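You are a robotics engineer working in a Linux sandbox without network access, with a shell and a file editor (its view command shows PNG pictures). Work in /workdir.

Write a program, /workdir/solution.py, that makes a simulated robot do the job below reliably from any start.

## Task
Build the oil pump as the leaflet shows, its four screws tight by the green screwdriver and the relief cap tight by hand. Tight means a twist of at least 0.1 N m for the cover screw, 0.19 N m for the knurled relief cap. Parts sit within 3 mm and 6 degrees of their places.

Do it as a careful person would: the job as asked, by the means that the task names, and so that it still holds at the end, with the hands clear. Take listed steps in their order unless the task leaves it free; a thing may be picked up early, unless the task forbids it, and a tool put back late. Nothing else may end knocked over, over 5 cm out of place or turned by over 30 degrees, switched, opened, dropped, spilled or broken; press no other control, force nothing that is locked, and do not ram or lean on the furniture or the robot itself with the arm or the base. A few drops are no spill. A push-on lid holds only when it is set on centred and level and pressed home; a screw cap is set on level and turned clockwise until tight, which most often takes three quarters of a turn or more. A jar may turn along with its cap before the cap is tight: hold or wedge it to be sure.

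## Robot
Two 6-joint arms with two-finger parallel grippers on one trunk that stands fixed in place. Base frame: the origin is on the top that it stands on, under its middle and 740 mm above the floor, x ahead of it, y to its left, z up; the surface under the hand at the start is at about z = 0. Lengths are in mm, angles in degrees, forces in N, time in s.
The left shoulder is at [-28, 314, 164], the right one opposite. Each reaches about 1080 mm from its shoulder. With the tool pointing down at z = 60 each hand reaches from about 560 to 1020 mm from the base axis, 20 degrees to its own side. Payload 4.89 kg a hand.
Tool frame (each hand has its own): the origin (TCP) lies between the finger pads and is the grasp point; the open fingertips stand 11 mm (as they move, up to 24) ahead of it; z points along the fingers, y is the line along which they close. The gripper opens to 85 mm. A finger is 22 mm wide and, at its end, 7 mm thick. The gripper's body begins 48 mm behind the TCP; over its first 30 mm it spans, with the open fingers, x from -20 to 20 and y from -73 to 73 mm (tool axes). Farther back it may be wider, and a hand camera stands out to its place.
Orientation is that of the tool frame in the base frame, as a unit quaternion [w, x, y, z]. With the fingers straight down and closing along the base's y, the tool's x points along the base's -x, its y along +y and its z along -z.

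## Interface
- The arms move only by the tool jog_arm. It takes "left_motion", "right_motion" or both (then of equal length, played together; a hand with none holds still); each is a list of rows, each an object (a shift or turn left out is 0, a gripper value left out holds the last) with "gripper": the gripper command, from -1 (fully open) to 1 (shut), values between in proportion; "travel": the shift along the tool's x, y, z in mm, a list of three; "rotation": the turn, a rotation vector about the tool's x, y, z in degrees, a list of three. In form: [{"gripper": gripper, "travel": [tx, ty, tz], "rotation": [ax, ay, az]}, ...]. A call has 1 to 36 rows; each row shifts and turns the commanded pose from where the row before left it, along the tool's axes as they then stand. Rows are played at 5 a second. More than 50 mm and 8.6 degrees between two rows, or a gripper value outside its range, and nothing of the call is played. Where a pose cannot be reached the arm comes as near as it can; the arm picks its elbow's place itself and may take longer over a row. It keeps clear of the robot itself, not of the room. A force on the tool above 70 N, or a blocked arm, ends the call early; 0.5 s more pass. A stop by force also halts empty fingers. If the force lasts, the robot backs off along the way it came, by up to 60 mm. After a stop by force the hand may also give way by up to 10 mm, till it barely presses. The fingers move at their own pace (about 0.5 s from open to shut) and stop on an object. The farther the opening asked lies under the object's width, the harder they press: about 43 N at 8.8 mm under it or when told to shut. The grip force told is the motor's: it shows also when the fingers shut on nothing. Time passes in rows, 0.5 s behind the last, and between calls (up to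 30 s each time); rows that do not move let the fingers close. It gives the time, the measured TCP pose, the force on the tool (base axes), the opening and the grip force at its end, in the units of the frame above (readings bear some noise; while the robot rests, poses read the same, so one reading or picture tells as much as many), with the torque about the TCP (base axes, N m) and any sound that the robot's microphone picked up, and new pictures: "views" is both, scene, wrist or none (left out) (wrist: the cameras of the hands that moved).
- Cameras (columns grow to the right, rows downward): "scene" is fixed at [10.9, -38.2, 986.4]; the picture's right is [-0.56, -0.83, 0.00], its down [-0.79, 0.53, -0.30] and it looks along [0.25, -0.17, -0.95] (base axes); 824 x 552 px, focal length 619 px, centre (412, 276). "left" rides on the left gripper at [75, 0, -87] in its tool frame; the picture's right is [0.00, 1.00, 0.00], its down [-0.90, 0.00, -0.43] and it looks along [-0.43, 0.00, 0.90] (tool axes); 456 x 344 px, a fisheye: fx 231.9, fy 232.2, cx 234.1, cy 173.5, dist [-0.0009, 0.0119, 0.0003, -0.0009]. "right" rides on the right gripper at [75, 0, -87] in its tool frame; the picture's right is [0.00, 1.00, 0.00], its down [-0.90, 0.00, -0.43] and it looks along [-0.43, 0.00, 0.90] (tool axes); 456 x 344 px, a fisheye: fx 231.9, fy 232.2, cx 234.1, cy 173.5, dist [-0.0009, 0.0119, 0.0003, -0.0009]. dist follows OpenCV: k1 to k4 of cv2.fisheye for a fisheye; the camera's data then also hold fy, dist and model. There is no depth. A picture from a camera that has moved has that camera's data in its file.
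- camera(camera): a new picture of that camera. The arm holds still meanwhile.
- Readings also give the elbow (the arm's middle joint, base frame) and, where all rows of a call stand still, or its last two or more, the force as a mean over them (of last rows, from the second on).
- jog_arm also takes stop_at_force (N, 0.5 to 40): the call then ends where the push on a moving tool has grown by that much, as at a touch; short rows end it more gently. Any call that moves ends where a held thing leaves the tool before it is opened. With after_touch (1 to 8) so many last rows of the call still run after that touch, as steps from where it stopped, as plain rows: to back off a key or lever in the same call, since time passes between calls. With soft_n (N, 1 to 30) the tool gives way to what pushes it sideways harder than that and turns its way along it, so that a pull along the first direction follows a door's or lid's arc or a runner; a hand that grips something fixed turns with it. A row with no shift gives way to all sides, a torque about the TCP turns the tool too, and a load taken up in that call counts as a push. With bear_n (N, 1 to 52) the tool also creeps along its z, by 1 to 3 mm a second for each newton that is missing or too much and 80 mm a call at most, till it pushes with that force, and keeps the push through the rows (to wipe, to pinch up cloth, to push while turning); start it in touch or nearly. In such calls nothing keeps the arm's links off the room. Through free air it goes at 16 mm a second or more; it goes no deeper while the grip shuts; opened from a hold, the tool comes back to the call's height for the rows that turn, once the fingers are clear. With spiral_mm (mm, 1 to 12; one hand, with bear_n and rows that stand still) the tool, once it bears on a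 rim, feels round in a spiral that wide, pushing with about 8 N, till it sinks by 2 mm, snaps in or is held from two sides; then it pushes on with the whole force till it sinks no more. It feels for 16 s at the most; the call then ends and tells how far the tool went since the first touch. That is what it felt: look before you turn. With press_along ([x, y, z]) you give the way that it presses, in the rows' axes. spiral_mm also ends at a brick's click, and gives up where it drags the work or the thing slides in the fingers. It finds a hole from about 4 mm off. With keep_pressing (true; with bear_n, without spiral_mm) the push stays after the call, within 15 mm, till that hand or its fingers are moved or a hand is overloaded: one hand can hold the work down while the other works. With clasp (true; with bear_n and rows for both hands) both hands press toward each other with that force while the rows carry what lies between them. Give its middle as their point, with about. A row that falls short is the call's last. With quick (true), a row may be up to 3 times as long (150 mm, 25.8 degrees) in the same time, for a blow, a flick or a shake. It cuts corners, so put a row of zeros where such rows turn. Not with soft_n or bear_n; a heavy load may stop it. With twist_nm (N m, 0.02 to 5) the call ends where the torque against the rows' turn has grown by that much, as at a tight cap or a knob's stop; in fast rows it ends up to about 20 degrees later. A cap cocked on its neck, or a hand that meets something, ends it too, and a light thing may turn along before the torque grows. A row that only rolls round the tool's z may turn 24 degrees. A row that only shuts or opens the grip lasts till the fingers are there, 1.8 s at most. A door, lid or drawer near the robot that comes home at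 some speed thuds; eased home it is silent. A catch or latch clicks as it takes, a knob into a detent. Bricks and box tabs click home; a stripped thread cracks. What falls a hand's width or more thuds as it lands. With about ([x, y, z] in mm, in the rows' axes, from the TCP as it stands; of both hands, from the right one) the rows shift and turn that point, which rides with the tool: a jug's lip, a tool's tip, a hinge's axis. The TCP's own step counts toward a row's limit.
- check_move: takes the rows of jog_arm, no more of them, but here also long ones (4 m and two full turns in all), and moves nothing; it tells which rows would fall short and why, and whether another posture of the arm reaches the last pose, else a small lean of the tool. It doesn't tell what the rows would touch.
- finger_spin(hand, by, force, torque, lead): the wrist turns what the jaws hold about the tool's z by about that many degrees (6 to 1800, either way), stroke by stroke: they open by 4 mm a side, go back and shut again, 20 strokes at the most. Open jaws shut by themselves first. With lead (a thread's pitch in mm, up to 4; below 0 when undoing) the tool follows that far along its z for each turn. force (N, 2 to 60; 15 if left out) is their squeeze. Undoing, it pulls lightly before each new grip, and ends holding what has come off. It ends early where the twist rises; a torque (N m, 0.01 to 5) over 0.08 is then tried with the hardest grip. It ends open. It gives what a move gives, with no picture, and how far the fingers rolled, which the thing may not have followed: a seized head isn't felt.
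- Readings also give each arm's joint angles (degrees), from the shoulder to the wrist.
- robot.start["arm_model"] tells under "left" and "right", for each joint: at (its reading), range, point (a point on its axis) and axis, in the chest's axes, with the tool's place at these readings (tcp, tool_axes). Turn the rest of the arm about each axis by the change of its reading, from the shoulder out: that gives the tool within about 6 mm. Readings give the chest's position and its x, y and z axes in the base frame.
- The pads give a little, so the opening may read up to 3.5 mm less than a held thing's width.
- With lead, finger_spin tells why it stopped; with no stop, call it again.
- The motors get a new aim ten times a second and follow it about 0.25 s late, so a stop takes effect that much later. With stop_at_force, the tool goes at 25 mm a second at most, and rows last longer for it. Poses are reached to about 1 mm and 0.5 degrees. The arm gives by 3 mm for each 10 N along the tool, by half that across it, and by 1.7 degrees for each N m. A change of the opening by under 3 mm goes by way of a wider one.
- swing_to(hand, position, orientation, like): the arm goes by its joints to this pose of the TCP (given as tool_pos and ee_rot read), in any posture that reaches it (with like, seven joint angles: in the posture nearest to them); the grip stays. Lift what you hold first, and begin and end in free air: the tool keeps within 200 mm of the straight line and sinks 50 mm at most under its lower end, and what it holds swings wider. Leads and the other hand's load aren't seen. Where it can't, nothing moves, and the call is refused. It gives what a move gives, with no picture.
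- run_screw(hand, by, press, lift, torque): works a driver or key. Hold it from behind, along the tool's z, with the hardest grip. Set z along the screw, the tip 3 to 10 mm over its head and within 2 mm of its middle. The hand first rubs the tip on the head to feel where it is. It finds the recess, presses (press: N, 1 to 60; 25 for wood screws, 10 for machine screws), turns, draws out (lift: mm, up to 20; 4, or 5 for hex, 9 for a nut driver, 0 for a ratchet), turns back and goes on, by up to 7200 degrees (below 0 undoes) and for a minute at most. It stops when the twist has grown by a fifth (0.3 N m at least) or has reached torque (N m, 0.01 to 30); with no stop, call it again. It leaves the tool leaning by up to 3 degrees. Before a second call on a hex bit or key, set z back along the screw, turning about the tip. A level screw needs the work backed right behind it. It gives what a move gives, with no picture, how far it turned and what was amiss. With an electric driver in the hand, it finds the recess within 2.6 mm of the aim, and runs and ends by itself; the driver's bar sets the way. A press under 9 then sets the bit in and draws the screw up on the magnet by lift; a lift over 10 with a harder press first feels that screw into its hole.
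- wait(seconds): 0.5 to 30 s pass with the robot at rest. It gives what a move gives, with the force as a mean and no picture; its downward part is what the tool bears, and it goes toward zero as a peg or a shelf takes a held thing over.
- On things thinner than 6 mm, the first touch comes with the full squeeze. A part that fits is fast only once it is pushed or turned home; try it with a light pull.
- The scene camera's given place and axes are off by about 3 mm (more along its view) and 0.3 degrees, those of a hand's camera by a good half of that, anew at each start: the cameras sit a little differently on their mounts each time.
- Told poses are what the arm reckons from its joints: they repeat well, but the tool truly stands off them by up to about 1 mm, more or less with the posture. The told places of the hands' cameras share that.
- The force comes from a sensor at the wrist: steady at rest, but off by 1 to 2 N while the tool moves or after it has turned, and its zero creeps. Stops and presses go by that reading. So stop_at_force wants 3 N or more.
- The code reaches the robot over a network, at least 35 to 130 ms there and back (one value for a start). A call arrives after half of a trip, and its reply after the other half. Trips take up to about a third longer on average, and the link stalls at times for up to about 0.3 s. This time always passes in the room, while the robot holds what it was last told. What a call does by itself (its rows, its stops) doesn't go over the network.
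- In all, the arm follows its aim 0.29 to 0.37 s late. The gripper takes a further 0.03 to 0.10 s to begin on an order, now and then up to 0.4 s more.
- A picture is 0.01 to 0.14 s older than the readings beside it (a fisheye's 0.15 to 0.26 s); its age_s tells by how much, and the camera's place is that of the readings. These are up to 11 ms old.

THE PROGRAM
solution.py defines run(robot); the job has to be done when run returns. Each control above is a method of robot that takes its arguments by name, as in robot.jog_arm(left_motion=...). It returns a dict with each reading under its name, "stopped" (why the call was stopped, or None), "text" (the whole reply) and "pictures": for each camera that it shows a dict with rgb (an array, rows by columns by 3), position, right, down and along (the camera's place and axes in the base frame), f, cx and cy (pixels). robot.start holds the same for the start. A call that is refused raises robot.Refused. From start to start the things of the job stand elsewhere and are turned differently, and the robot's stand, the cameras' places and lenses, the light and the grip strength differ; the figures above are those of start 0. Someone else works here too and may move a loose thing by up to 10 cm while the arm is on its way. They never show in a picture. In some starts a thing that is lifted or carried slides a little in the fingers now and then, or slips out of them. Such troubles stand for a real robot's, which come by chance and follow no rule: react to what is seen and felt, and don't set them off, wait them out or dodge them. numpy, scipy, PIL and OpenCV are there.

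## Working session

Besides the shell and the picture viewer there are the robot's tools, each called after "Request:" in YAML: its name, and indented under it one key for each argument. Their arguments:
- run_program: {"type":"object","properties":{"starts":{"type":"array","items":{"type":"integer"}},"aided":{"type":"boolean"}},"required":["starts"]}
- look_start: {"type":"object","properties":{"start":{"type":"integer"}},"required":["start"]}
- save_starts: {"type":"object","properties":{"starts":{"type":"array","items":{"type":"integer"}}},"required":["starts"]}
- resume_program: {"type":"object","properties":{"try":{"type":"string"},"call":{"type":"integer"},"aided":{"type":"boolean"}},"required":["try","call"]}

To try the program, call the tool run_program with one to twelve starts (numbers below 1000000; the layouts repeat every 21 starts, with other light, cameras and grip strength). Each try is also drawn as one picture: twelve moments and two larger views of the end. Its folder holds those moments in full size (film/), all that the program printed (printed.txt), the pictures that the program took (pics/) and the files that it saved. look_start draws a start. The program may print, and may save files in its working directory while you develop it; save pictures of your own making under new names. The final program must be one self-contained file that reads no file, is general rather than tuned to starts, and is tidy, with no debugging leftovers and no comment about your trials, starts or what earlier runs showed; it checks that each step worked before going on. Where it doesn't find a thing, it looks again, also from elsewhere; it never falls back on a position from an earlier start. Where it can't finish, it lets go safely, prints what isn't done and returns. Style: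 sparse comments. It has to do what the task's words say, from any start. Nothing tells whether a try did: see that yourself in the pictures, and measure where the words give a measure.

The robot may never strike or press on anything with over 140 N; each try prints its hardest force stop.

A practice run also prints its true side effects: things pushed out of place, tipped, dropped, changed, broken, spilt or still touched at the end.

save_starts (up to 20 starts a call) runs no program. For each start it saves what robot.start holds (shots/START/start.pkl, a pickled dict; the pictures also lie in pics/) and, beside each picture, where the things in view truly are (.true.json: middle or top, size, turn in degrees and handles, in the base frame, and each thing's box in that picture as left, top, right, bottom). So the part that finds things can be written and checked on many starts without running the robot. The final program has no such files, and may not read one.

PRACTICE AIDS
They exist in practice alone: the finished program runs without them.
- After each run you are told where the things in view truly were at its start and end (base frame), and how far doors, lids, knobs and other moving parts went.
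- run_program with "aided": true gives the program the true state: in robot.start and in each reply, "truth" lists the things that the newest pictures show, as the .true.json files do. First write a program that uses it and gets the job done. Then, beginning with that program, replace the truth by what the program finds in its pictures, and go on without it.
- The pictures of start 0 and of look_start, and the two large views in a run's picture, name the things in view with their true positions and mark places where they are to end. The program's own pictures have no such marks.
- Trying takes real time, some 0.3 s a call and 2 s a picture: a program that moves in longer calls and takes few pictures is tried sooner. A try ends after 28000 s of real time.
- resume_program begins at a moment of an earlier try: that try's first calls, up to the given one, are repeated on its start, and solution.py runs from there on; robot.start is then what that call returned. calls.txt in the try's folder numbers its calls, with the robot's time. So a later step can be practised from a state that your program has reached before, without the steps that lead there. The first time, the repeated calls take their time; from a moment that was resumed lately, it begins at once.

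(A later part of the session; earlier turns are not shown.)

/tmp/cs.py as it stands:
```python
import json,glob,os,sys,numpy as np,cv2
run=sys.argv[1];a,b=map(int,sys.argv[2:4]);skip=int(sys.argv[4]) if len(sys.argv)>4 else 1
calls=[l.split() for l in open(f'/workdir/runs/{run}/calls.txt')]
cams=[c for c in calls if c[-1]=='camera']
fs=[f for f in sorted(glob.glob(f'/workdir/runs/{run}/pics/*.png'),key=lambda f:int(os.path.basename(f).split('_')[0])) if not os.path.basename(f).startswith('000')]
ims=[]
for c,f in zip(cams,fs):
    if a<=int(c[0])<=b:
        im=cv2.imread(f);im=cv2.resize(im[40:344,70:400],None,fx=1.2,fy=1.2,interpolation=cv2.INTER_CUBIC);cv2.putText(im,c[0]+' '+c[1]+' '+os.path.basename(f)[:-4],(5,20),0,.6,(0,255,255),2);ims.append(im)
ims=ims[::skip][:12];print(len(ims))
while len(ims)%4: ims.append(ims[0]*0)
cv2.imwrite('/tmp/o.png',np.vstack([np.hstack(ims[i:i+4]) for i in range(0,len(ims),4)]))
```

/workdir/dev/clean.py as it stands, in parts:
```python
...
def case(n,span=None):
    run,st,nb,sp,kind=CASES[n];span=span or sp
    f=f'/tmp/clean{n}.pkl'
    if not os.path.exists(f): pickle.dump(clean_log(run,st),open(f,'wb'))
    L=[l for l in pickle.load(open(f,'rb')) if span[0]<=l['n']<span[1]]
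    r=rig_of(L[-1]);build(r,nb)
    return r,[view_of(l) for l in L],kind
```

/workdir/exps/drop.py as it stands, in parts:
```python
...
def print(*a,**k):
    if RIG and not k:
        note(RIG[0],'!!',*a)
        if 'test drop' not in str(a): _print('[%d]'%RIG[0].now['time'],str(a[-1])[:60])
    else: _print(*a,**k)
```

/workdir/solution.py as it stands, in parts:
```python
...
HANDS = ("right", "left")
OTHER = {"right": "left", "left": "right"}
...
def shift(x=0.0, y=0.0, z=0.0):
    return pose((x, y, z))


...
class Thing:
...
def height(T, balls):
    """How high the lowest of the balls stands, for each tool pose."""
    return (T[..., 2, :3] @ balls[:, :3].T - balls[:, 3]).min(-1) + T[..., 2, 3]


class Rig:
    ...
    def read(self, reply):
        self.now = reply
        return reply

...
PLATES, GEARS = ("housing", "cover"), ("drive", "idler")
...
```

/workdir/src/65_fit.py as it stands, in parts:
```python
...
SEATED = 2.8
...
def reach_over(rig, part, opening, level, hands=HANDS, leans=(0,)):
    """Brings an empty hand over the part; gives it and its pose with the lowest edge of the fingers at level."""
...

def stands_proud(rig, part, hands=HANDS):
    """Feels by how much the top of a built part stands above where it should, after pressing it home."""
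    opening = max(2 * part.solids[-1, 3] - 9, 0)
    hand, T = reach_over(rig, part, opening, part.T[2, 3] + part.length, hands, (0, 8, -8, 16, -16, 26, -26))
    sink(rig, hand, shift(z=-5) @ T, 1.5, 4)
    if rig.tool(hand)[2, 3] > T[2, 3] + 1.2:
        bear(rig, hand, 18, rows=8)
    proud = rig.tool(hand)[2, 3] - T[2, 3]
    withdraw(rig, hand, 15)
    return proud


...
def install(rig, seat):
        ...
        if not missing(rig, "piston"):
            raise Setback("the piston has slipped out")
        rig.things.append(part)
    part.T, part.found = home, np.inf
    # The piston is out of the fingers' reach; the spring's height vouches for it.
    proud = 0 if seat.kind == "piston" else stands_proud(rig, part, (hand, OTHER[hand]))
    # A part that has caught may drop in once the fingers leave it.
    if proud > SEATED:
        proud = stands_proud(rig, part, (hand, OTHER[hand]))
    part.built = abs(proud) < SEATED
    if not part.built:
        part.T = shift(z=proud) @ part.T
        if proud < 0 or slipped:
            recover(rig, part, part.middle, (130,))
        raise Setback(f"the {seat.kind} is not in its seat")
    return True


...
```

Request:
run_program:
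  starts: [79,80,81,82,83,84,85,86,87,88,89,90]

```text
start 79: the program ran to its end; ended at 2551 s after 997 calls; force stops 0; side effects: none; picture: runs/038_start79/film.png
truly, at the start (base frame, mm): dowel pin middle [210.0, -660.0, 25.0], turned -90.0 degrees; dowel pin middle [210.0, -698.0, 25.0], turned -90.0 degrees; gear housing middle [388.0, -373.0, 9.0], turned -60.0 degrees; long-shafted drive gear middle [231.0, -408.0, 25.0], turned -174.0 degrees; black idler gear middle [397.0, -207.0, 26.0], turned -149.0 degrees; pump cover middle [423.0, -522.0, 6.0], turned -84.0 degrees; bronze bush middle [331.0, -200.0, 10.0], turned 174.0 degrees; bronze bush middle [179.0, -550.0, 10.0], turned -36.0 degrees; relief piston middle [358.0, -530.0, 11.0], turned -169.0 degrees; relief spring middle [90.0, -770.0, 13.0], turned -164.0 degrees; cover screw middle [270.0, -660.0, 24.0], turned -90.0 degrees; cover screw middle [326.0, -505.0, 20.0], turned 95.0 degrees; cover screw middle [135.0, -681.0, 20.0], turned -16.0 degrees; cover screw middle [270.0, -774.0, 24.0], turned -90.0 degrees; knurled relief cap middle [331.0, -582.0, 19.0], turned 23.0 degrees; cartridge filter leaflet middle [574.0, 38.0, 133.0], turned -90.0 degrees
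truly, at the end (base frame, mm): gear housing middle [250.0, -488.0, 37.0], turned -89.0 degrees; long-shafted drive gear middle [250.0, -472.0, 51.0], turned -76.0 degrees; black idler gear middle [250.0, -504.0, 43.0], turned 58.0 degrees; pump cover middle [250.0, -488.0, 52.0], turned -90.0 degrees; bronze bush middle [250.0, -472.0, 57.0], turned 142.0 degrees; bronze bush middle [250.0, -504.0, 57.0], turned -22.0 degrees; relief piston middle [250.0, -579.0, 33.0], turned 165.0 degrees; relief spring middle [250.0, -580.0, 57.0], turned -125.0 degrees; cover screw middle [230.0, -444.0, 42.0], turned -78.0 degrees; cover screw middle [270.0, -444.0, 42.0], turned 35.0 degrees; cover screw middle [230.0, -530.0, 42.0], turned -176.0 degrees; cover screw middle [270.0, -530.0, 42.0], turned 164.0 degrees; knurled relief cap middle [250.0, -579.0, 59.0], turned 9.0 degrees; clear rocker cover middle [400.0, 418.0, 43.0], turned -90.0 degrees; pushrod middle [276.0, 351.0, 39.0], turned -90.0 degrees; pushrod middle [276.0, 391.0, 39.0], turned -90.0 degrees
setback: stopped on the way: stopped in row 1 (left hand): the held thing left the tool; the commanded pose is now the measured one
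setback: the drive cannot be reached
setback: the screw is not known to be tight: the bit has found no recess
setback: the screw is not known to be tight: the bit has left its recess
the pump is built

start 80: the program ran to its end; ended at 2372 s after 981 calls; force stops 0; side effects: none; picture: runs/038_start80/film.png
truly, at the start (base frame, mm): dowel pin middle [260.0, -660.0, 25.0], turned -90.0 degrees; dowel pin middle [260.0, -698.0, 25.0], turned -90.0 degrees; gear housing middle [437.0, -215.0, 9.0], turned 18.0 degrees; long-shafted drive gear middle [453.0, -543.0, 34.0], turned -134.0 degrees; black idler gear middle [313.0, -394.0, 22.0], turned -92.0 degrees; pump cover middle [423.0, -395.0, 6.0], turned 133.0 degrees; bronze bush middle [195.0, -234.0, 10.0], turned 70.0 degrees; bronze bush middle [166.0, -390.0, 10.0], turned -5.0 degrees; relief piston middle [427.0, -596.0, 11.0], turned -59.0 degrees; relief spring middle [356.0, -493.0, 13.0], turned -9.0 degrees; cover screw middle [320.0, -660.0, 24.0], turned -90.0 degrees; cover screw middle [320.0, -698.0, 24.0], turned -90.0 degrees; cover screw middle [386.0, -791.0, 20.0], turned -72.0 degrees; cover screw middle [157.0, -815.0, 20.0], turned -147.0 degrees; knurled relief cap middle [369.0, -576.0, 19.0], turned -18.0 degrees; filter bowl middle [315.0, 38.0, 78.0], turned -90.0 degrees
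truly, at the end (base frame, mm): gear housing middle [301.0, -487.0, 37.0], turned -90.0 degrees; long-shafted drive gear middle [301.0, -472.0, 51.0], turned -149.0 degrees; black idler gear middle [301.0, -504.0, 43.0], turned -48.0 degrees; pump cover middle [301.0, -487.0, 52.0], turned 90.0 degrees; bronze bush middle [300.0, -471.0, 57.0], turned 129.0 degrees; bronze bush middle [300.0, -503.0, 57.0], turned -6.0 degrees; relief piston middle [300.0, -579.0, 33.0], turned -74.0 degrees; relief spring middle [300.0, -580.0, 57.0], turned -27.0 degrees; cover screw middle [320.0, -444.0, 42.0], turned 122.0 degrees; cover screw middle [280.0, -530.0, 42.0], turned 158.0 degrees; cover screw middle [280.0, -444.0, 42.0], turned 176.0 degrees; cover screw middle [320.0, -530.0, 42.0], turned 81.0 degrees; knurled relief cap middle [300.0, -579.0, 59.0], turned -30.0 degrees; clear rocker cover middle [450.0, 418.0, 43.0], turned -90.0 degrees; pushrod middle [326.0, 351.0, 39.0], turned -90.0 degrees; pushrod middle [326.0, 391.0, 39.0], turned -90.0 degrees
setback: the fingers met something beside the housing
setback: the driver has slipped out
setback: stopped while lifting: stopped in row 6 (right hand): the held thing left the tool; the commanded pose is now the measured one
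setback: stopped while lifting: stopped in row 6 (left hand): the held thing left the tool; the commanded pose is now the measured one
the pump is built

start 81: the program ran to its end; ended at 2272 s after 1083 calls; force stops 0; side effects: none; picture: runs/038_start81/film.png
truly, at the start (base frame, mm): dowel pin middle [210.0, -610.0, 25.0], turned -90.0 degrees; dowel pin middle [210.0, -648.0, 25.0], turned -90.0 degrees; gear housing middle [396.0, -161.0, 9.0], turned 24.0 degrees; long-shafted drive gear middle [53.0, -260.0, 34.0], turned 179.0 degrees; black idler gear middle [149.0, -149.0, 26.0], turned 7.0 degrees; pump cover middle [387.0, -376.0, 6.0], turned -80.0 degrees; bronze bush middle [253.0, -145.0, 10.0], turned 31.0 degrees; bronze bush middle [314.0, -360.0, 10.0], turned -138.0 degrees; relief piston middle [323.0, -640.0, 7.0], turned -93.0 degrees; relief spring middle [198.0, -772.0, 13.0], turned 94.0 degrees; cover screw middle [270.0, -610.0, 24.0], turned -90.0 degrees; cover screw middle [325.0, -698.0, 20.0], turned 107.0 degrees; cover screw middle [231.0, -781.0, 20.0], turned -93.0 degrees; cover screw middle [97.0, -731.0, 20.0], turned 57.0 degrees; knurled relief cap middle [369.0, -500.0, 19.0], turned 11.0 degrees; cartridge filter leaflet middle [574.0, 88.0, 133.0], turned -90.0 degrees
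truly, at the end (base frame, mm): dowel pin middle [250.0, -393.0, 37.0], turned -15.0 degrees; gear housing middle [249.0, -437.0, 37.0], turned -90.0 degrees; long-shafted drive gear middle [250.0, -422.0, 51.0], turned -136.0 degrees; black idler gear middle [250.0, -454.0, 43.0], turned -99.0 degrees; pump cover middle [249.0, -438.0, 52.0], turned -90.0 degrees; bronze bush middle [250.0, -454.0, 57.0], turned 111.0 degrees; bronze bush middle [250.0, -422.0, 57.0], turned -139.0 degrees; relief piston middle [323.0, -640.0, 7.0], turned -93.0 degrees; relief spring middle [198.0, -772.0, 13.0], turned 94.0 degrees; cover screw middle [230.0, -480.0, 47.0], turned -47.0 degrees; cover screw middle [270.0, -395.0, 47.0], turned 134.0 degrees; knurled relief cap middle [381.0, -317.0, 19.0], turned 41.0 degrees
setback: the screw is not in its seat
setback: the screw cannot be reached
setback: the screw cannot be reached
setback: the screw cannot be reached
setback: the screw cannot be reached
setback: the screw cannot be reached
setback: the screw cannot be reached
setback: the screw cannot be reached
setback: the screw cannot be reached
setback: the screw cannot be reached
setback: the screw cannot be reached
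setback: the screw cannot be reached
setback: the screw cannot be reached
setback: the screw cannot be reached
not done: fit the screw at (20, -43); tighten the screw at (20, 43); tighten the screw at (-20, -43); tighten the screw at (-20, 43); tighten the screw at (20, -43); put the screwdriver back; fit the piston at (0, -92); fit the spring at (0, -92); fit the cap at (0, -92); tighten the cap

start 82: the program ran to its end; ended at 2251 s after 874 calls; force stops 0; side effects: none; picture: runs/038_start82/film.png
truly, at the start (base frame, mm): dowel pin middle [260.0, -360.0, 25.0], turned -90.0 degrees; dowel pin middle [260.0, -398.0, 25.0], turned -90.0 degrees; gear housing middle [405.0, -98.0, 9.0], turned 159.0 degrees; long-shafted drive gear middle [319.0, 84.0, 34.0], turned -19.0 degrees; black idler gear middle [176.0, 2.0, 17.0], turned -95.0 degrees; pump cover middle [176.0, -128.0, 6.0], turned 40.0 degrees; bronze bush middle [148.0, 43.0, 10.0], turned 83.0 degrees; bronze bush middle [443.0, 8.0, 10.0], turned 135.0 degrees; relief piston middle [263.0, -542.0, 11.0], turned 63.0 degrees; relief spring middle [163.0, -258.0, 13.0], turned -152.0 degrees; cover screw middle [372.0, -287.0, 20.0], turned 50.0 degrees; cover screw middle [357.0, -353.0, 20.0], turned -37.0 degrees; cover screw middle [396.0, -475.0, 20.0], turned -8.0 degrees; cover screw middle [223.0, -521.0, 20.0], turned -29.0 degrees; knurled relief cap middle [386.0, -237.0, 19.0], turned 145.0 degrees; oil pump leaflet middle [621.0, -253.0, 133.0], turned -90.0 degrees
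truly, at the end (base frame, mm): dowel pin middle [300.0, -142.0, 37.0], turned -76.0 degrees; dowel pin middle [300.0, -233.0, 37.0], turned -74.0 degrees; gear housing middle [300.0, -188.0, 37.0], turned 90.0 degrees; long-shafted drive gear middle [300.0, -171.0, 51.0], turned -18.0 degrees; black idler gear middle [300.0, -203.0, 43.0], turned 106.0 degrees; pump cover middle [300.0, -188.0, 52.0], turned 90.0 degrees; bronze bush middle [301.0, -203.0, 57.0], turned 69.0 degrees; bronze bush middle [300.0, -172.0, 57.0], turned 159.0 degrees; relief piston middle [300.0, -279.0, 33.0], turned -47.0 degrees; relief spring middle [300.0, -280.0, 57.0], turned -137.0 degrees; cover screw middle [320.0, -144.0, 42.0], turned -66.0 degrees; cover screw middle [280.0, -230.0, 42.0], turned -136.0 degrees; cover screw middle [280.0, -144.0, 42.0], turned 7.0 degrees; cover screw middle [320.0, -230.0, 42.0], turned 106.0 degrees; knurled relief cap middle [300.0, -279.0, 59.0], turned 148.0 degrees; filter bowl middle [315.0, 338.0, 78.0], turned -90.0 degrees
setback: the housing is not where it was
setback: the screw is not known to be tight: the bit has found no recess
the pump is built

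start 83: the program ran to its end; ended at 2007 s after 812 calls; force stops 0; side effects: none; picture: runs/038_start83/film.png
truly, at the start (base frame, mm): gear housing middle [413.0, -327.0, 9.0], turned 2.0 degrees; long-shafted drive gear middle [219.0, -223.0, 34.0], turned 119.0 degrees; black idler gear middle [296.0, -447.0, 26.0], turned -130.0 degrees; pump cover middle [173.0, -511.0, 6.0], turned -32.0 degrees; bronze bush middle [397.0, -625.0, 10.0], turned 145.0 degrees; bronze bush middle [406.0, -475.0, 10.0], turned 78.0 degrees; relief piston middle [128.0, -672.0, 11.0], turned -142.0 degrees; relief spring middle [388.0, -805.0, 13.0], turned 125.0 degrees; cover screw middle [176.0, -686.0, 20.0], turned 56.0 degrees; knurled relief cap middle [484.0, -533.0, 19.0], turned 134.0 degrees; cartridge filter leaflet middle [624.0, -12.0, 133.0], turned -90.0 degrees; filter bowl middle [315.0, -12.0, 78.0], turned -90.0 degrees; new filter element middle [337.0, -147.0, 47.0], turned -90.0 degrees; green cross screwdriver middle [437.0, -793.0, 15.0], turned -90.0 degrees; scrap tray middle [325.0, 133.0, 15.0], turned -90.0 degrees
truly, at the end (base frame, mm): dowel pin middle [300.0, -492.0, 37.0], turned -101.0 degrees; gear housing middle [300.0, -538.0, 37.0], turned -90.0 degrees; long-shafted drive gear middle [301.0, -522.0, 51.0], turned 39.0 degrees; black idler gear middle [300.0, -554.0, 43.0], turned -131.0 degrees; pump cover middle [225.0, -554.0, 30.0], turned -1.0 degrees; bronze bush middle [301.0, -522.0, 56.0], turned 147.0 degrees; bronze bush middle [300.0, -554.0, 56.0], turned 53.0 degrees; relief piston middle [300.0, -629.0, 33.0], turned -121.0 degrees; relief spring middle [301.0, -629.0, 57.0], turned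 126.0 degrees; cover screw middle [280.0, -580.0, 42.0], turned -23.0 degrees; cover screw middle [280.0, -494.0, 42.0], turned -7.0 degrees; cover screw middle [320.0, -580.0, 42.0], turned 180.0 degrees; cover screw middle [320.0, -494.0, 42.0], turned -106.0 degrees; knurled relief cap middle [300.0, -629.0, 59.0], turned 104.0 degrees; clear rocker cover middle [450.0, 368.0, 43.0], turned -90.0 degrees; pushrod middle [326.0, 341.0, 39.0], turned -90.0 degrees
the pump is built

start 84: the program ran to its end; ended at 1731 s after 738 calls; force stops 0; side effects: none; picture: runs/038_start84/film.png
truly, at the start (base frame, mm): dowel pin middle [260.0, -360.0, 25.0], turned -90.0 degrees; dowel pin middle [260.0, -398.0, 25.0], turned -90.0 degrees; gear housing middle [129.0, 46.0, 9.0], turned 29.0 degrees; long-shafted drive gear middle [312.0, -109.0, 25.0], turned -15.0 degrees; black idler gear middle [145.0, -109.0, 26.0], turned -109.0 degrees; pump cover middle [456.0, -123.0, 6.0], turned 92.0 degrees; bronze bush middle [179.0, -239.0, 10.0], turned -152.0 degrees; bronze bush middle [159.0, -193.0, 10.0], turned -88.0 degrees; relief piston middle [213.0, -443.0, 7.0], turned 92.0 degrees; relief spring middle [169.0, -321.0, 13.0], turned -52.0 degrees; cover screw middle [394.0, -302.0, 20.0], turned -45.0 degrees; cover screw middle [388.0, -344.0, 20.0], turned 72.0 degrees; cover screw middle [500.0, -369.0, 20.0], turned 130.0 degrees; cover screw middle [303.0, -527.0, 20.0], turned 136.0 degrees; knurled relief cap middle [482.0, -263.0, 19.0], turned -134.0 degrees; oil pump leaflet middle [624.0, -162.0, 133.0], turned -89.0 degrees
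truly, at the end (base frame, mm): dowel pin middle [300.0, -142.0, 37.0], turned -78.0 degrees; dowel pin middle [301.0, -232.0, 37.0], turned -78.0 degrees; gear housing middle [301.0, -187.0, 37.0], turned -90.0 degrees; long-shafted drive gear middle [305.0, -189.0, 46.0], turned 152.0 degrees; black idler gear middle [145.0, -109.0, 26.0], turned -109.0 degrees; pump cover middle [456.0, -123.0, 6.0], turned 92.0 degrees; bronze bush middle [179.0, -239.0, 10.0], turned -152.0 degrees; bronze bush middle [159.0, -193.0, 10.0], turned -88.0 degrees; relief piston middle [213.0, -443.0, 7.0], turned 92.0 degrees; relief spring middle [169.0, -321.0, 13.0], turned -52.0 degrees; cover screw middle [394.0, -302.0, 20.0], turned -45.0 degrees; cover screw middle [388.0, -344.0, 20.0], turned 72.0 degrees; cover screw middle [500.0, -369.0, 20.0], turned 130.0 degrees; cover screw middle [303.0, -527.0, 20.0], turned 136.0 degrees; knurled relief cap middle [482.0, -263.0, 19.0], turned -134.0 degrees; filter bowl middle [315.0, 338.0, 78.0], turned -90.0 degrees
setback: the drive is not in its seat
setback: the drive cannot be reached
setback: the drive cannot be reached
setback: the fingers did not shut on the drive
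setback: the drive cannot be reached
setback: the drive cannot be reached
setback: the drive cannot be reached
setback: the drive cannot be reached
setback: the drive cannot be reached
setback: the drive cannot be reached
setback: the fingers did not shut on the drive
setback: the drive cannot be reached
setback: the drive cannot be reached
setback: the drive cannot be reached
setback: the fingers did not shut on the drive
not done: fit the drive at (0, 16); fit the idler at (0, -16); fit the cover at (0, 0); fit the bush at (0, 16); fit the bush at (0, -16); fit the screw at (20, 43); fit the screw at (-20, -43); fit the screw at (-20, 43); fit the screw at (20, -43); tighten the screw at (20, 43); tighten the screw at (-20, -43); tighten the screw at (-20, 43); tighten the screw at (20, -43); put the screwdriver back; fit the piston at (0, -92); fit the spring at (0, -92); fit the cap at (0, -92); tighten the cap

start 85: the program ran to its end; ended at 2631 s after 1047 calls; force stops 0; side effects: none; picture: runs/038_start85/film.png
truly, at the start (base frame, mm): dowel pin middle [260.0, -360.0, 25.0], turned -90.0 degrees; dowel pin middle [260.0, -398.0, 25.0], turned -90.0 degrees; gear housing middle [387.0, 5.0, 9.0], turned -87.0 degrees; long-shafted drive gear middle [474.0, -257.0, 34.0], turned 18.0 degrees; black idler gear middle [165.0, -4.0, 26.0], turned -138.0 degrees; pump cover middle [444.0, -133.0, 6.0], turned -54.0 degrees; bronze bush middle [141.0, -100.0, 10.0], turned 114.0 degrees; bronze bush middle [495.0, 58.0, 10.0], turned 111.0 degrees; relief piston middle [377.0, -317.0, 11.0], turned -133.0 degrees; relief spring middle [207.0, -256.0, 13.0], turned 159.0 degrees; cover screw middle [373.0, -359.0, 20.0],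 turned -39.0 degrees; cover screw middle [383.0, -549.0, 20.0], turned -56.0 degrees; cover screw middle [393.0, -277.0, 20.0], turned 126.0 degrees; cover screw middle [346.0, -524.0, 20.0], turned -90.0 degrees; knurled relief cap middle [399.0, -232.0, 19.0], turned -23.0 degrees; green cross screwdriver middle [452.0, -412.0, 15.0], turned -98.0 degrees
truly, at the end (base frame, mm): dowel pin middle [300.0, -142.0, 37.0], turned -76.0 degrees; dowel pin middle [300.0, -232.0, 37.0], turned -76.0 degrees; gear housing middle [300.0, -188.0, 37.0], turned -90.0 degrees; long-shafted drive gear middle [300.0, -171.0, 51.0], turned 33.0 degrees; black idler gear middle [300.0, -203.0, 43.0], turned 165.0 degrees; pump cover middle [300.0, -187.0, 52.0], turned -90.0 degrees; bronze bush middle [300.0, -203.0, 57.0], turned -171.0 degrees; bronze bush middle [300.0, -171.0, 57.0], turned 98.0 degrees; relief piston middle [300.0, -279.0, 33.0], turned -146.0 degrees; relief spring middle [300.0, -279.0, 57.0], turned 159.0 degrees; cover screw middle [280.0, -230.0, 42.0], turned -140.0 degrees; cover screw middle [280.0, -144.0, 42.0], turned -6.0 degrees; cover screw middle [320.0, -144.0, 42.0], turned 13.0 degrees; cover screw middle [320.0, -230.0, 42.0], turned -87.0 degrees; knurled relief cap middle [300.0, -279.0, 59.0], turned -20.0 degrees; filter bowl middle [315.0, 338.0, 78.0], turned -90.0 degrees
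setback: the fingers did not shut on the bush
setback: the fingers did not shut on the bush
setback: the screw does not go in
setback: stopped on the way: stopped in row 17 (right hand): the held thing left the tool; the commanded pose is now the measured one
the pump is built

start 86: the program ran to its end; ended at 2135 s after 844 calls; force stops 0; side effects: none; picture: runs/038_start86/film.png
truly, at the start (base frame, mm): dowel pin middle [260.0, -660.0, 25.0], turned -90.0 degrees; dowel pin middle [260.0, -698.0, 25.0], turned -90.0 degrees; gear housing middle [431.0, -281.0, 9.0], turned 144.0 degrees; long-shafted drive gear middle [137.0, -246.0, 34.0], turned -102.0 degrees; black idler gear middle [427.0, -543.0, 26.0], turned 88.0 degrees; pump cover middle [445.0, -426.0, 6.0], turned 117.0 degrees; bronze bush middle [356.0, -170.0, 10.0], turned 84.0 degrees; bronze bush middle [198.0, -326.0, 10.0], turned -113.0 degrees; relief piston middle [209.0, -552.0, 11.0], turned -73.0 degrees; relief spring middle [247.0, -804.0, 13.0], turned -24.0 degrees; cover screw middle [125.0, -539.0, 20.0], turned -69.0 degrees; cover screw middle [320.0, -698.0, 24.0], turned -90.0 degrees; cover screw middle [320.0, -736.0, 24.0], turned -90.0 degrees; cover screw middle [192.0, -766.0, 20.0], turned -59.0 degrees; knurled relief cap middle [357.0, -484.0, 19.0], turned 115.0 degrees; filter bowl middle [315.0, 38.0, 78.0], turned -90.0 degrees
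truly, at the end (base frame, mm): gear housing middle [300.0, -488.0, 37.0], turned 90.0 degrees; long-shafted drive gear middle [300.0, -471.0, 51.0], turned -55.0 degrees; black idler gear middle [300.0, -503.0, 43.0], turned 72.0 degrees; pump cover middle [300.0, -487.0, 52.0], turned 90.0 degrees; bronze bush middle [300.0, -471.0, 57.0], turned 22.0 degrees; bronze bush middle [300.0, -504.0, 57.0], turned 96.0 degrees; relief piston middle [300.0, -580.0, 33.0], turned -58.0 degrees; relief spring middle [300.0, -579.0, 57.0], turned -9.0 degrees; cover screw middle [320.0, -530.0, 42.0], turned 92.0 degrees; cover screw middle [280.0, -530.0, 42.0], turned 153.0 degrees; cover screw middle [280.0, -444.0, 42.0], turned 159.0 degrees; cover screw middle [320.0, -444.0, 42.0], turned -132.0 degrees; knurled relief cap middle [300.0, -579.0, 59.0], turned 87.0 degrees; clear rocker cover middle [450.0, 418.0, 43.0], turned -90.0 degrees; pushrod middle [326.0, 351.0, 39.0], turned -90.0 degrees; pushrod middle [326.0, 391.0, 39.0], turned -90.0 degrees
setback: the fingers did not shut on the cover
setback: stopped while lifting: stopped in row 3 (right hand): the held thing left the tool; the commanded pose is now the measured one
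the pump is built

start 87: the program ran to its end; ended at 2163 s after 877 calls; force stops 0; side effects: none; picture: runs/038_start87/film.png
truly, at the start (base frame, mm): dowel pin middle [260.0, -360.0, 25.0], turned -90.0 degrees; dowel pin middle [260.0, -398.0, 25.0], turned -90.0 degrees; gear housing middle [433.0, 22.0, 9.0], turned -137.0 degrees; long-shafted drive gear middle [99.0, -61.0, 34.0], turned -126.0 degrees; black idler gear middle [383.0, -271.0, 26.0], turned -22.0 degrees; pump cover middle [454.0, -153.0, 6.0], turned -69.0 degrees; bronze bush middle [133.0, -254.0, 10.0], turned 94.0 degrees; bronze bush middle [129.0, -198.0, 10.0], turned 12.0 degrees; relief piston middle [341.0, -535.0, 11.0], turned 71.0 degrees; relief spring middle [197.0, -265.0, 13.0], turned 131.0 degrees; cover screw middle [192.0, -221.0, 20.0], turned 130.0 degrees; cover screw middle [388.0, -345.0, 20.0], turned 123.0 degrees; cover screw middle [369.0, -409.0, 20.0], turned -107.0 degrees; cover screw middle [382.0, -472.0, 20.0], turned 179.0 degrees; knurled relief cap middle [450.0, -260.0, 19.0], turned -111.0 degrees; green cross screwdriver middle [455.0, -439.0, 15.0], turned -76.0 degrees
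truly, at the end (base frame, mm): dowel pin middle [300.0, -142.0, 37.0], turned -79.0 degrees; dowel pin middle [301.0, -232.0, 37.0], turned -78.0 degrees; gear housing middle [300.0, -187.0, 37.0], turned -90.0 degrees; long-shafted drive gear middle [300.0, -172.0, 51.0], turned -156.0 degrees; black idler gear middle [300.0, -203.0, 43.0], turned 29.0 degrees; pump cover middle [301.0, -187.0, 52.0], turned -90.0 degrees; bronze bush middle [301.0, -203.0, 57.0], turned 106.0 degrees; bronze bush middle [301.0, -172.0, 57.0], turned 27.0 degrees; relief spring middle [300.0, -279.0, 57.0], turned 130.0 degrees; cover screw middle [320.0, -144.0, 42.0], turned -16.0 degrees; cover screw middle [280.0, -230.0, 42.0], turned 27.0 degrees; cover screw middle [280.0, -144.0, 42.0], turned -151.0 degrees; cover screw middle [320.0, -230.0, 42.0], turned 98.0 degrees; knurled relief cap middle [300.0, -279.0, 59.0], turned -122.0 degrees; filter bowl middle [315.0, 338.0, 78.0], turned -90.0 degrees; cartridge filter leaflet middle [624.0, 338.0, 133.0], turned -90.0 degrees
the pump is built

start 88: the program ran to its end; ended at 2540 s after 1024 calls; force stops 0; side effects: none; picture: runs/038_start88/film.png
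truly, at the start (base frame, mm): dowel pin middle [260.0, -660.0, 25.0], turned -90.0 degrees; dowel pin middle [260.0, -698.0, 25.0], turned -90.0 degrees; gear housing middle [461.0, -354.0, 9.0], turned -115.0 degrees; long-shafted drive gear middle [372.0, -345.0, 34.0], turned 34.0 degrees; black idler gear middle [190.0, -522.0, 26.0], turned 166.0 degrees; pump cover middle [449.0, -526.0, 6.0], turned -126.0 degrees; bronze bush middle [523.0, -254.0, 10.0], turned -67.0 degrees; bronze bush middle [197.0, -406.0, 10.0], turned 167.0 degrees; relief piston middle [387.0, -432.0, 11.0], turned -110.0 degrees; relief spring middle [259.0, -826.0, 13.0], turned -129.0 degrees; cover screw middle [375.0, -628.0, 20.0], turned -55.0 degrees; cover screw middle [141.0, -709.0, 20.0], turned 71.0 degrees; cover screw middle [190.0, -696.0, 20.0], turned 7.0 degrees; cover screw middle [134.0, -791.0, 20.0], turned 17.0 degrees; knurled relief cap middle [232.0, -591.0, 19.0], turned -33.0 degrees; new filter element middle [337.0, -97.0, 47.0], turned -90.0 degrees
truly, at the end (base frame, mm): gear housing middle [301.0, -487.0, 37.0], turned -90.0 degrees; long-shafted drive gear middle [300.0, -472.0, 51.0], turned 4.0 degrees; black idler gear middle [300.0, -503.0, 43.0], turned 121.0 degrees; pump cover middle [301.0, -487.0, 52.0], turned -90.0 degrees; bronze bush middle [301.0, -471.0, 57.0], turned -132.0 degrees; bronze bush middle [301.0, -503.0, 57.0], turned -143.0 degrees; relief piston middle [300.0, -579.0, 33.0], turned -126.0 degrees; relief spring middle [300.0, -580.0, 57.0], turned -54.0 degrees; cover screw middle [320.0, -444.0, 42.0], turned -176.0 degrees; cover screw middle [320.0, -530.0, 42.0], turned -38.0 degrees; cover screw middle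 [280.0, -530.0, 42.0], turned -76.0 degrees; cover screw middle [280.0, -444.0, 42.0], turned -57.0 degrees; knurled relief cap middle [300.0, -579.0, 59.0], turned -31.0 degrees; clear rocker cover middle [450.0, 418.0, 43.0], turned -90.0 degrees; scrap tray middle [325.0, 183.0, 15.0], turned -90.0 degrees; filter bowl middle [315.0, 38.0, 78.0], turned -90.0 degrees
setback: the fingers met something beside the housing
setback: stopped on the way: stopped in row 9 (right hand): the held thing left the tool; the commanded pose is now the measured one
setback: the screw is not known to be tight: the bit has found no recess
setback: the screw is not known to be tight: the bit has found no recess
setback: stopped on the way: stopped in row 12 (right hand): the held thing left the tool; the commanded pose is now the measured one
setback: stopped while lifting: stopped in row 6 (right hand): the held thing left the tool; the commanded pose is now the measured one
the pump is built

start 89: the program ran to its end; ended at 2515 s after 967 calls; force stops 0; side effects: none; picture: runs/038_start89/film.png
truly, at the start (base frame, mm): dowel pin middle [260.0, -660.0, 25.0], turned -90.0 degrees; dowel pin middle [260.0, -698.0, 25.0], turned -90.0 degrees; gear housing middle [423.0, -317.0, 9.0], turned -99.0 degrees; long-shafted drive gear middle [506.0, -238.0, 34.0], turned 155.0 degrees; black idler gear middle [209.0, -403.0, 18.0], turned 147.0 degrees; pump cover middle [408.0, -444.0, 6.0], turned 26.0 degrees; bronze bush middle [420.0, -205.0, 10.0], turned 47.0 degrees; bronze bush middle [174.0, -310.0, 10.0], turned 136.0 degrees; relief piston middle [101.0, -705.0, 11.0], turned -68.0 degrees; relief spring middle [135.0, -658.0, 13.0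], turned -114.0 degrees; cover screw middle [374.0, -635.0, 20.0], turned -24.0 degrees; cover screw middle [320.0, -698.0, 24.0], turned -90.0 degrees; cover screw middle [390.0, -703.0, 20.0], turned 100.0 degrees; cover screw middle [404.0, -845.0, 20.0], turned 89.0 degrees; knurled relief cap middle [440.0, -563.0, 19.0], turned 156.0 degrees; filter bowl middle [315.0, 38.0, 78.0], turned -90.0 degrees
truly, at the end (base frame, mm): gear housing middle [300.0, -487.0, 37.0], turned -90.0 degrees; long-shafted drive gear middle [300.0, -472.0, 51.0], turned 110.0 degrees; black idler gear middle [300.0, -503.0, 43.0], turned 54.0 degrees; pump cover middle [300.0, -487.0, 52.0], turned 90.0 degrees; bronze bush middle [300.0, -471.0, 57.0], turned -14.0 degrees; bronze bush middle [301.0, -503.0, 57.0], turned -128.0 degrees; relief piston middle [300.0, -579.0, 33.0], turned -39.0 degrees; relief spring middle [301.0, -579.0, 57.0], turned -99.0 degrees; cover screw middle [320.0, -444.0, 42.0], turned -168.0 degrees; cover screw middle [280.0, -444.0, 42.0], turned 164.0 degrees; cover screw middle [280.0, -530.0, 42.0], turned -29.0 degrees; cover screw middle [320.0, -530.0, 42.0], turned -69.0 degrees; knurled relief cap middle [300.0, -579.0, 59.0], turned 143.0 degrees; clear rocker cover middle [450.0, 418.0, 43.0], turned -90.0 degrees; pushrod middle [326.0, 351.0, 39.0], turned -90.0 degrees; pushrod middle [326.0, 391.0, 39.0], turned -90.0 degrees
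setback: the drive is not where it was
setback: the drive does not go in
setback: no free way
the pump is built

start 90: the program ran to its end; ended at 1953 s after 761 calls; force stops 0; side effects: none; picture: runs/038_start90/film.png
truly, at the start (base frame, mm): dowel pin middle [260.0, -360.0, 25.0], turned -90.0 degrees; dowel pin middle [260.0, -398.0, 25.0], turned -90.0 degrees; gear housing middle [160.0, -187.0, 9.0], turned -70.0 degrees; long-shafted drive gear middle [312.0, 88.0, 34.0], turned -150.0 degrees; black idler gear middle [196.0, 38.0, 26.0], turned -42.0 degrees; pump cover middle [425.0, -106.0, 6.0], turned -177.0 degrees; bronze bush middle [449.0, -19.0, 10.0], turned -159.0 degrees; bronze bush middle [243.0, -98.0, 10.0], turned 56.0 degrees; relief piston middle [108.0, -299.0, 11.0], turned 25.0 degrees; relief spring middle [486.0, -321.0, 13.0], turned -173.0 degrees; cover screw middle [429.0, -212.0, 20.0], turned 59.0 degrees; cover screw middle [220.0, -358.0, 20.0], turned -41.0 degrees; cover screw middle [320.0, -436.0, 24.0], turned -90.0 degrees; cover screw middle [320.0, -474.0, 24.0], turned -90.0 degrees; knurled relief cap middle [362.0, -173.0, 19.0], turned -68.0 degrees; green cross screwdriver middle [391.0, -443.0, 15.0], turned -80.0 degrees
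truly, at the end (base frame, mm): dowel pin middle [300.0, -142.0, 37.0], turned -75.0 degrees; dowel pin middle [300.0, -232.0, 37.0], turned -76.0 degrees; gear housing middle [300.0, -187.0, 37.0], turned -90.0 degrees; long-shafted drive gear middle [300.0, -171.0, 51.0], turned -149.0 degrees; black idler gear middle [300.0, -204.0, 43.0], turned -85.0 degrees; pump cover middle [300.0, -187.0, 52.0], turned 90.0 degrees; bronze bush middle [300.0, -172.0, 57.0], turned -174.0 degrees; bronze bush middle [300.0, -204.0, 57.0], turned 45.0 degrees; relief piston middle [300.0, -279.0, 33.0], turned 58.0 degrees; relief spring middle [301.0, -280.0, 57.0], turned -171.0 degrees; cover screw middle [320.0, -144.0, 42.0], turned -58.0 degrees; cover screw middle [280.0, -230.0, 42.0], turned -157.0 degrees; cover screw middle [320.0, -230.0, 42.0], turned 177.0 degrees; cover screw middle [280.0, -144.0, 42.0], turned 170.0 degrees; knurled relief cap middle [300.0, -279.0, 59.0], turned -82.0 degrees; filter bowl middle [315.0, 338.0, 78.0], turned -90.0 degrees
the pump is built
```

```bash
cd /workdir; export OMP_NUM_THREADS=1; grep -c . runs/038_start83/calls.txt; python3 /tmp/cs.py 038_start83 265 480; sed -n '/^def colour_match/,/^def /p' src/5*.py; sed -n '/^def snap/,/^def /p' src/5*.py;  sed -n '/^def look_round/,/^def /p' src/5*.py
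```

```text
812
12
def colour_match(rig, views, part, reach=0.0):
    """How well the colours in the views bear the part out, within reach of where it is thought to be."""
    others = [t for t in loose(rig) if t is not part]
    return match(rig, views, part.kind, part.middle, reach, pose(R=part.T[:3, :3])[None], [lowest(part)], others).quality


def lowest(thing):
def snap(rig, hand):
    rig.read(rig.robot.wait(seconds=0.5))
    return View(rig, rig.robot.camera(camera=hand)["pictures"][hand], hand)


def sees(view, point, reach):
def look_round(rig, point, distance, count, views=(), hands=HANDS):
    """Adds to views until count of them show point from different sides."""
    views, known = list(views), []
    for view in views:
        if sees(view, point, 1.45 * distance) and novelty((view.eye - point)[None], known)[0] > 22:
            known.append(view.eye - point)
    while len(known) < count:
        view = look(rig, point, distance, known, hands) or look(rig, point, 1.35 * distance, known, hands)
        if view is None:
            break
        views.append(view)
        known.append(view.eye - point)
    return views


def survey_views(rig):
```

View /tmp/o.png

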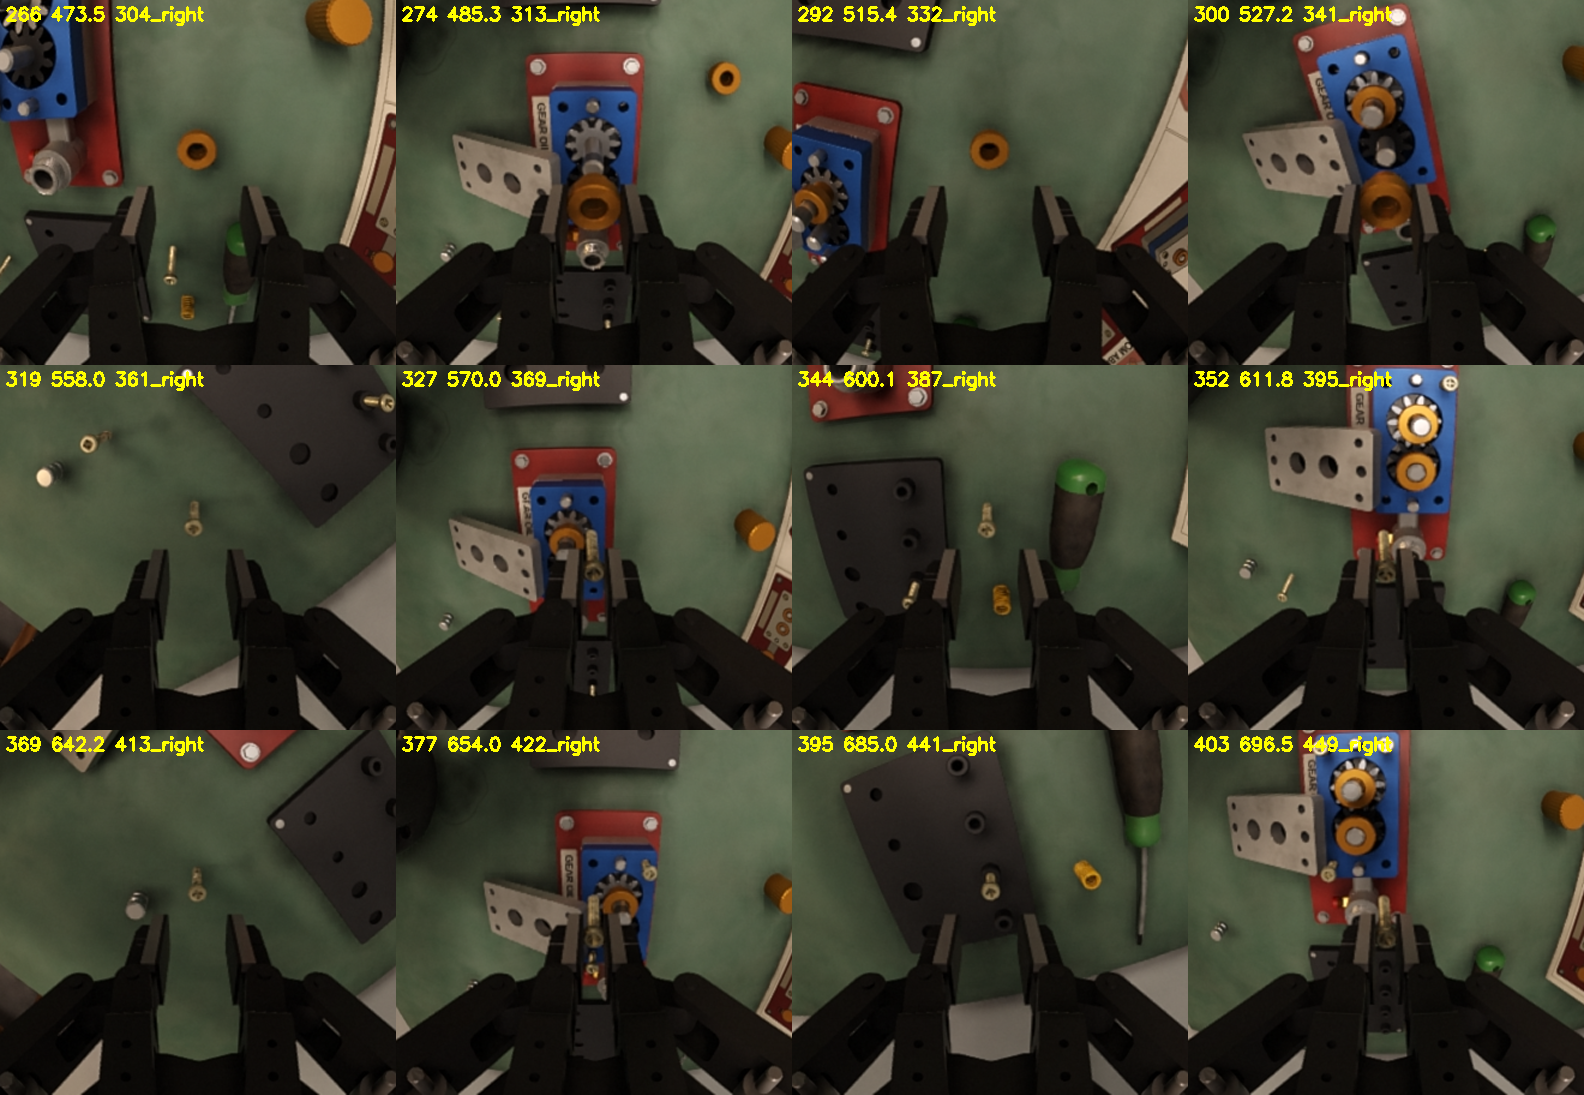

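```bash
cd /workdir; export OMP_NUM_THREADS=1; python3 - <<'EOF'
p='src/65_fit.py'; s=open(p).read()
s=s.replace('''def stands_proud(rig, part, hands=HANDS):
    """Feels by how much the top of a built part stands above where it should, after pressing it home."""
    opening = max(2 * part.solids[-1, 3] - 9, 0)
''','''def stands_proud(rig, part, hands=HANDS, inset=4.5):
    """Feels by how much the top of a built part stands above where it should, after pressing it home."""
    opening = 2 * max(part.solids[-1, 3] - inset, 0)
''')
s=s.replace('''        proud = stands_proud(rig, part, (hand, OTHER[hand]))
    part.built = abs(proud) < SEATED
''','''        proud = stands_proud(rig, part, (hand, OTHER[hand]))
    # A fallen plate may lean on the pump with its edge at just that height.
    if slipped and part.kind in PLATES and abs(proud) < SEATED:
        proud = stands_proud(rig, part, (hand, OTHER[hand]), inset=16)
    part.built = abs(proud) < SEATED
''')
open(p,'w').write(s)
EOF
diff -r /tmp/src_038 src; cp solution.py /tmp/solution_038.py; cat src/[1-7]*.py > solution.py
cat > /tmp/u10.py <<'EOF'
exec(open('/workdir/dev/clean.py').read())
r,vs,kind=case(41)
got=[]
r.go=lambda *a,**k:None; r.set_opening=lambda h,o:got.append(o)
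for k,z in (('cover',46),):
    part=Thing(k,r.station@shift(z=z)); r.things.append(part)
    for o in (49,26):
        h,T=reach_over(r,part,o,part.T[2,3]+part.length,HANDS,(0,8,-8,16,-16,26,-26)); print(k,o,h,np.round(T[:3,2:].T,2))
EOF
timeout 40 python3 /tmp/u10.py; python3 -c "exec(open('solution.py').read()); print('ok')"; awk '$1>=232 && $1<=266 {printf "%s:%s:%s ", $1,$2,$4}' runs/038_start83/calls.txt; python3 /tmp/cs.py 038_start83 225 270
```

```text
diff -r /tmp/src_038/65_fit.py src/65_fit.py
101c101
< def stands_proud(rig, part, hands=HANDS):
---
> def stands_proud(rig, part, hands=HANDS, inset=4.5):
103c103
<     opening = max(2 * part.solids[-1, 3] - 9, 0)
---
>     opening = 2 * max(part.solids[-1, 3] - inset, 0)
188a189,191
>     # A fallen plate may lean on the pump with its edge at just that height.
>     if slipped and part.kind in PLATES and abs(proud) < SEATED:
>         proud = stands_proud(rig, part, (hand, OTHER[hand]), inset=16)
cover 49 right [[   0.     0.    -1. ]
 [ 300.2 -536.8   79.3]]
cover 26 right [[   0.     0.    -1. ]
 [ 300.2 -536.8   82. ]]
ok
232:416.7:jog_arm 233:421.4:jog_arm 234:422.3:jog_arm 235:423.6:jog_arm 236:425.0:jog_arm 237:425.9:jog_arm 238:427.2:jog_arm 239:428.5:jog_arm 240:431.9:jog_arm 241:433.0:jog_arm 242:434.0:jog_arm 243:439.0:jog_arm 244:440.5:jog_arm 245:442.1:jog_arm 246:443.2:wait 247:443.3:camera 248:445.9:jog_arm 249:448.5:jog_arm 250:449.8:jog_arm 251:450.7:jog_arm 252:452.7:jog_arm 253:455.7:jog_arm 254:456.6:jog_arm 255:458.2:jog_arm 256:459.8:jog_arm 257:461.1:jog_arm 258:464.5:jog_arm 259:465.6:jog_arm 260:466.6:jog_arm 261:468.2:jog_arm 262:469.4:jog_arm 263:471.1:jog_arm 264:472.3:jog_arm 265:473.4:wait 266:473.5:camera 3
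```

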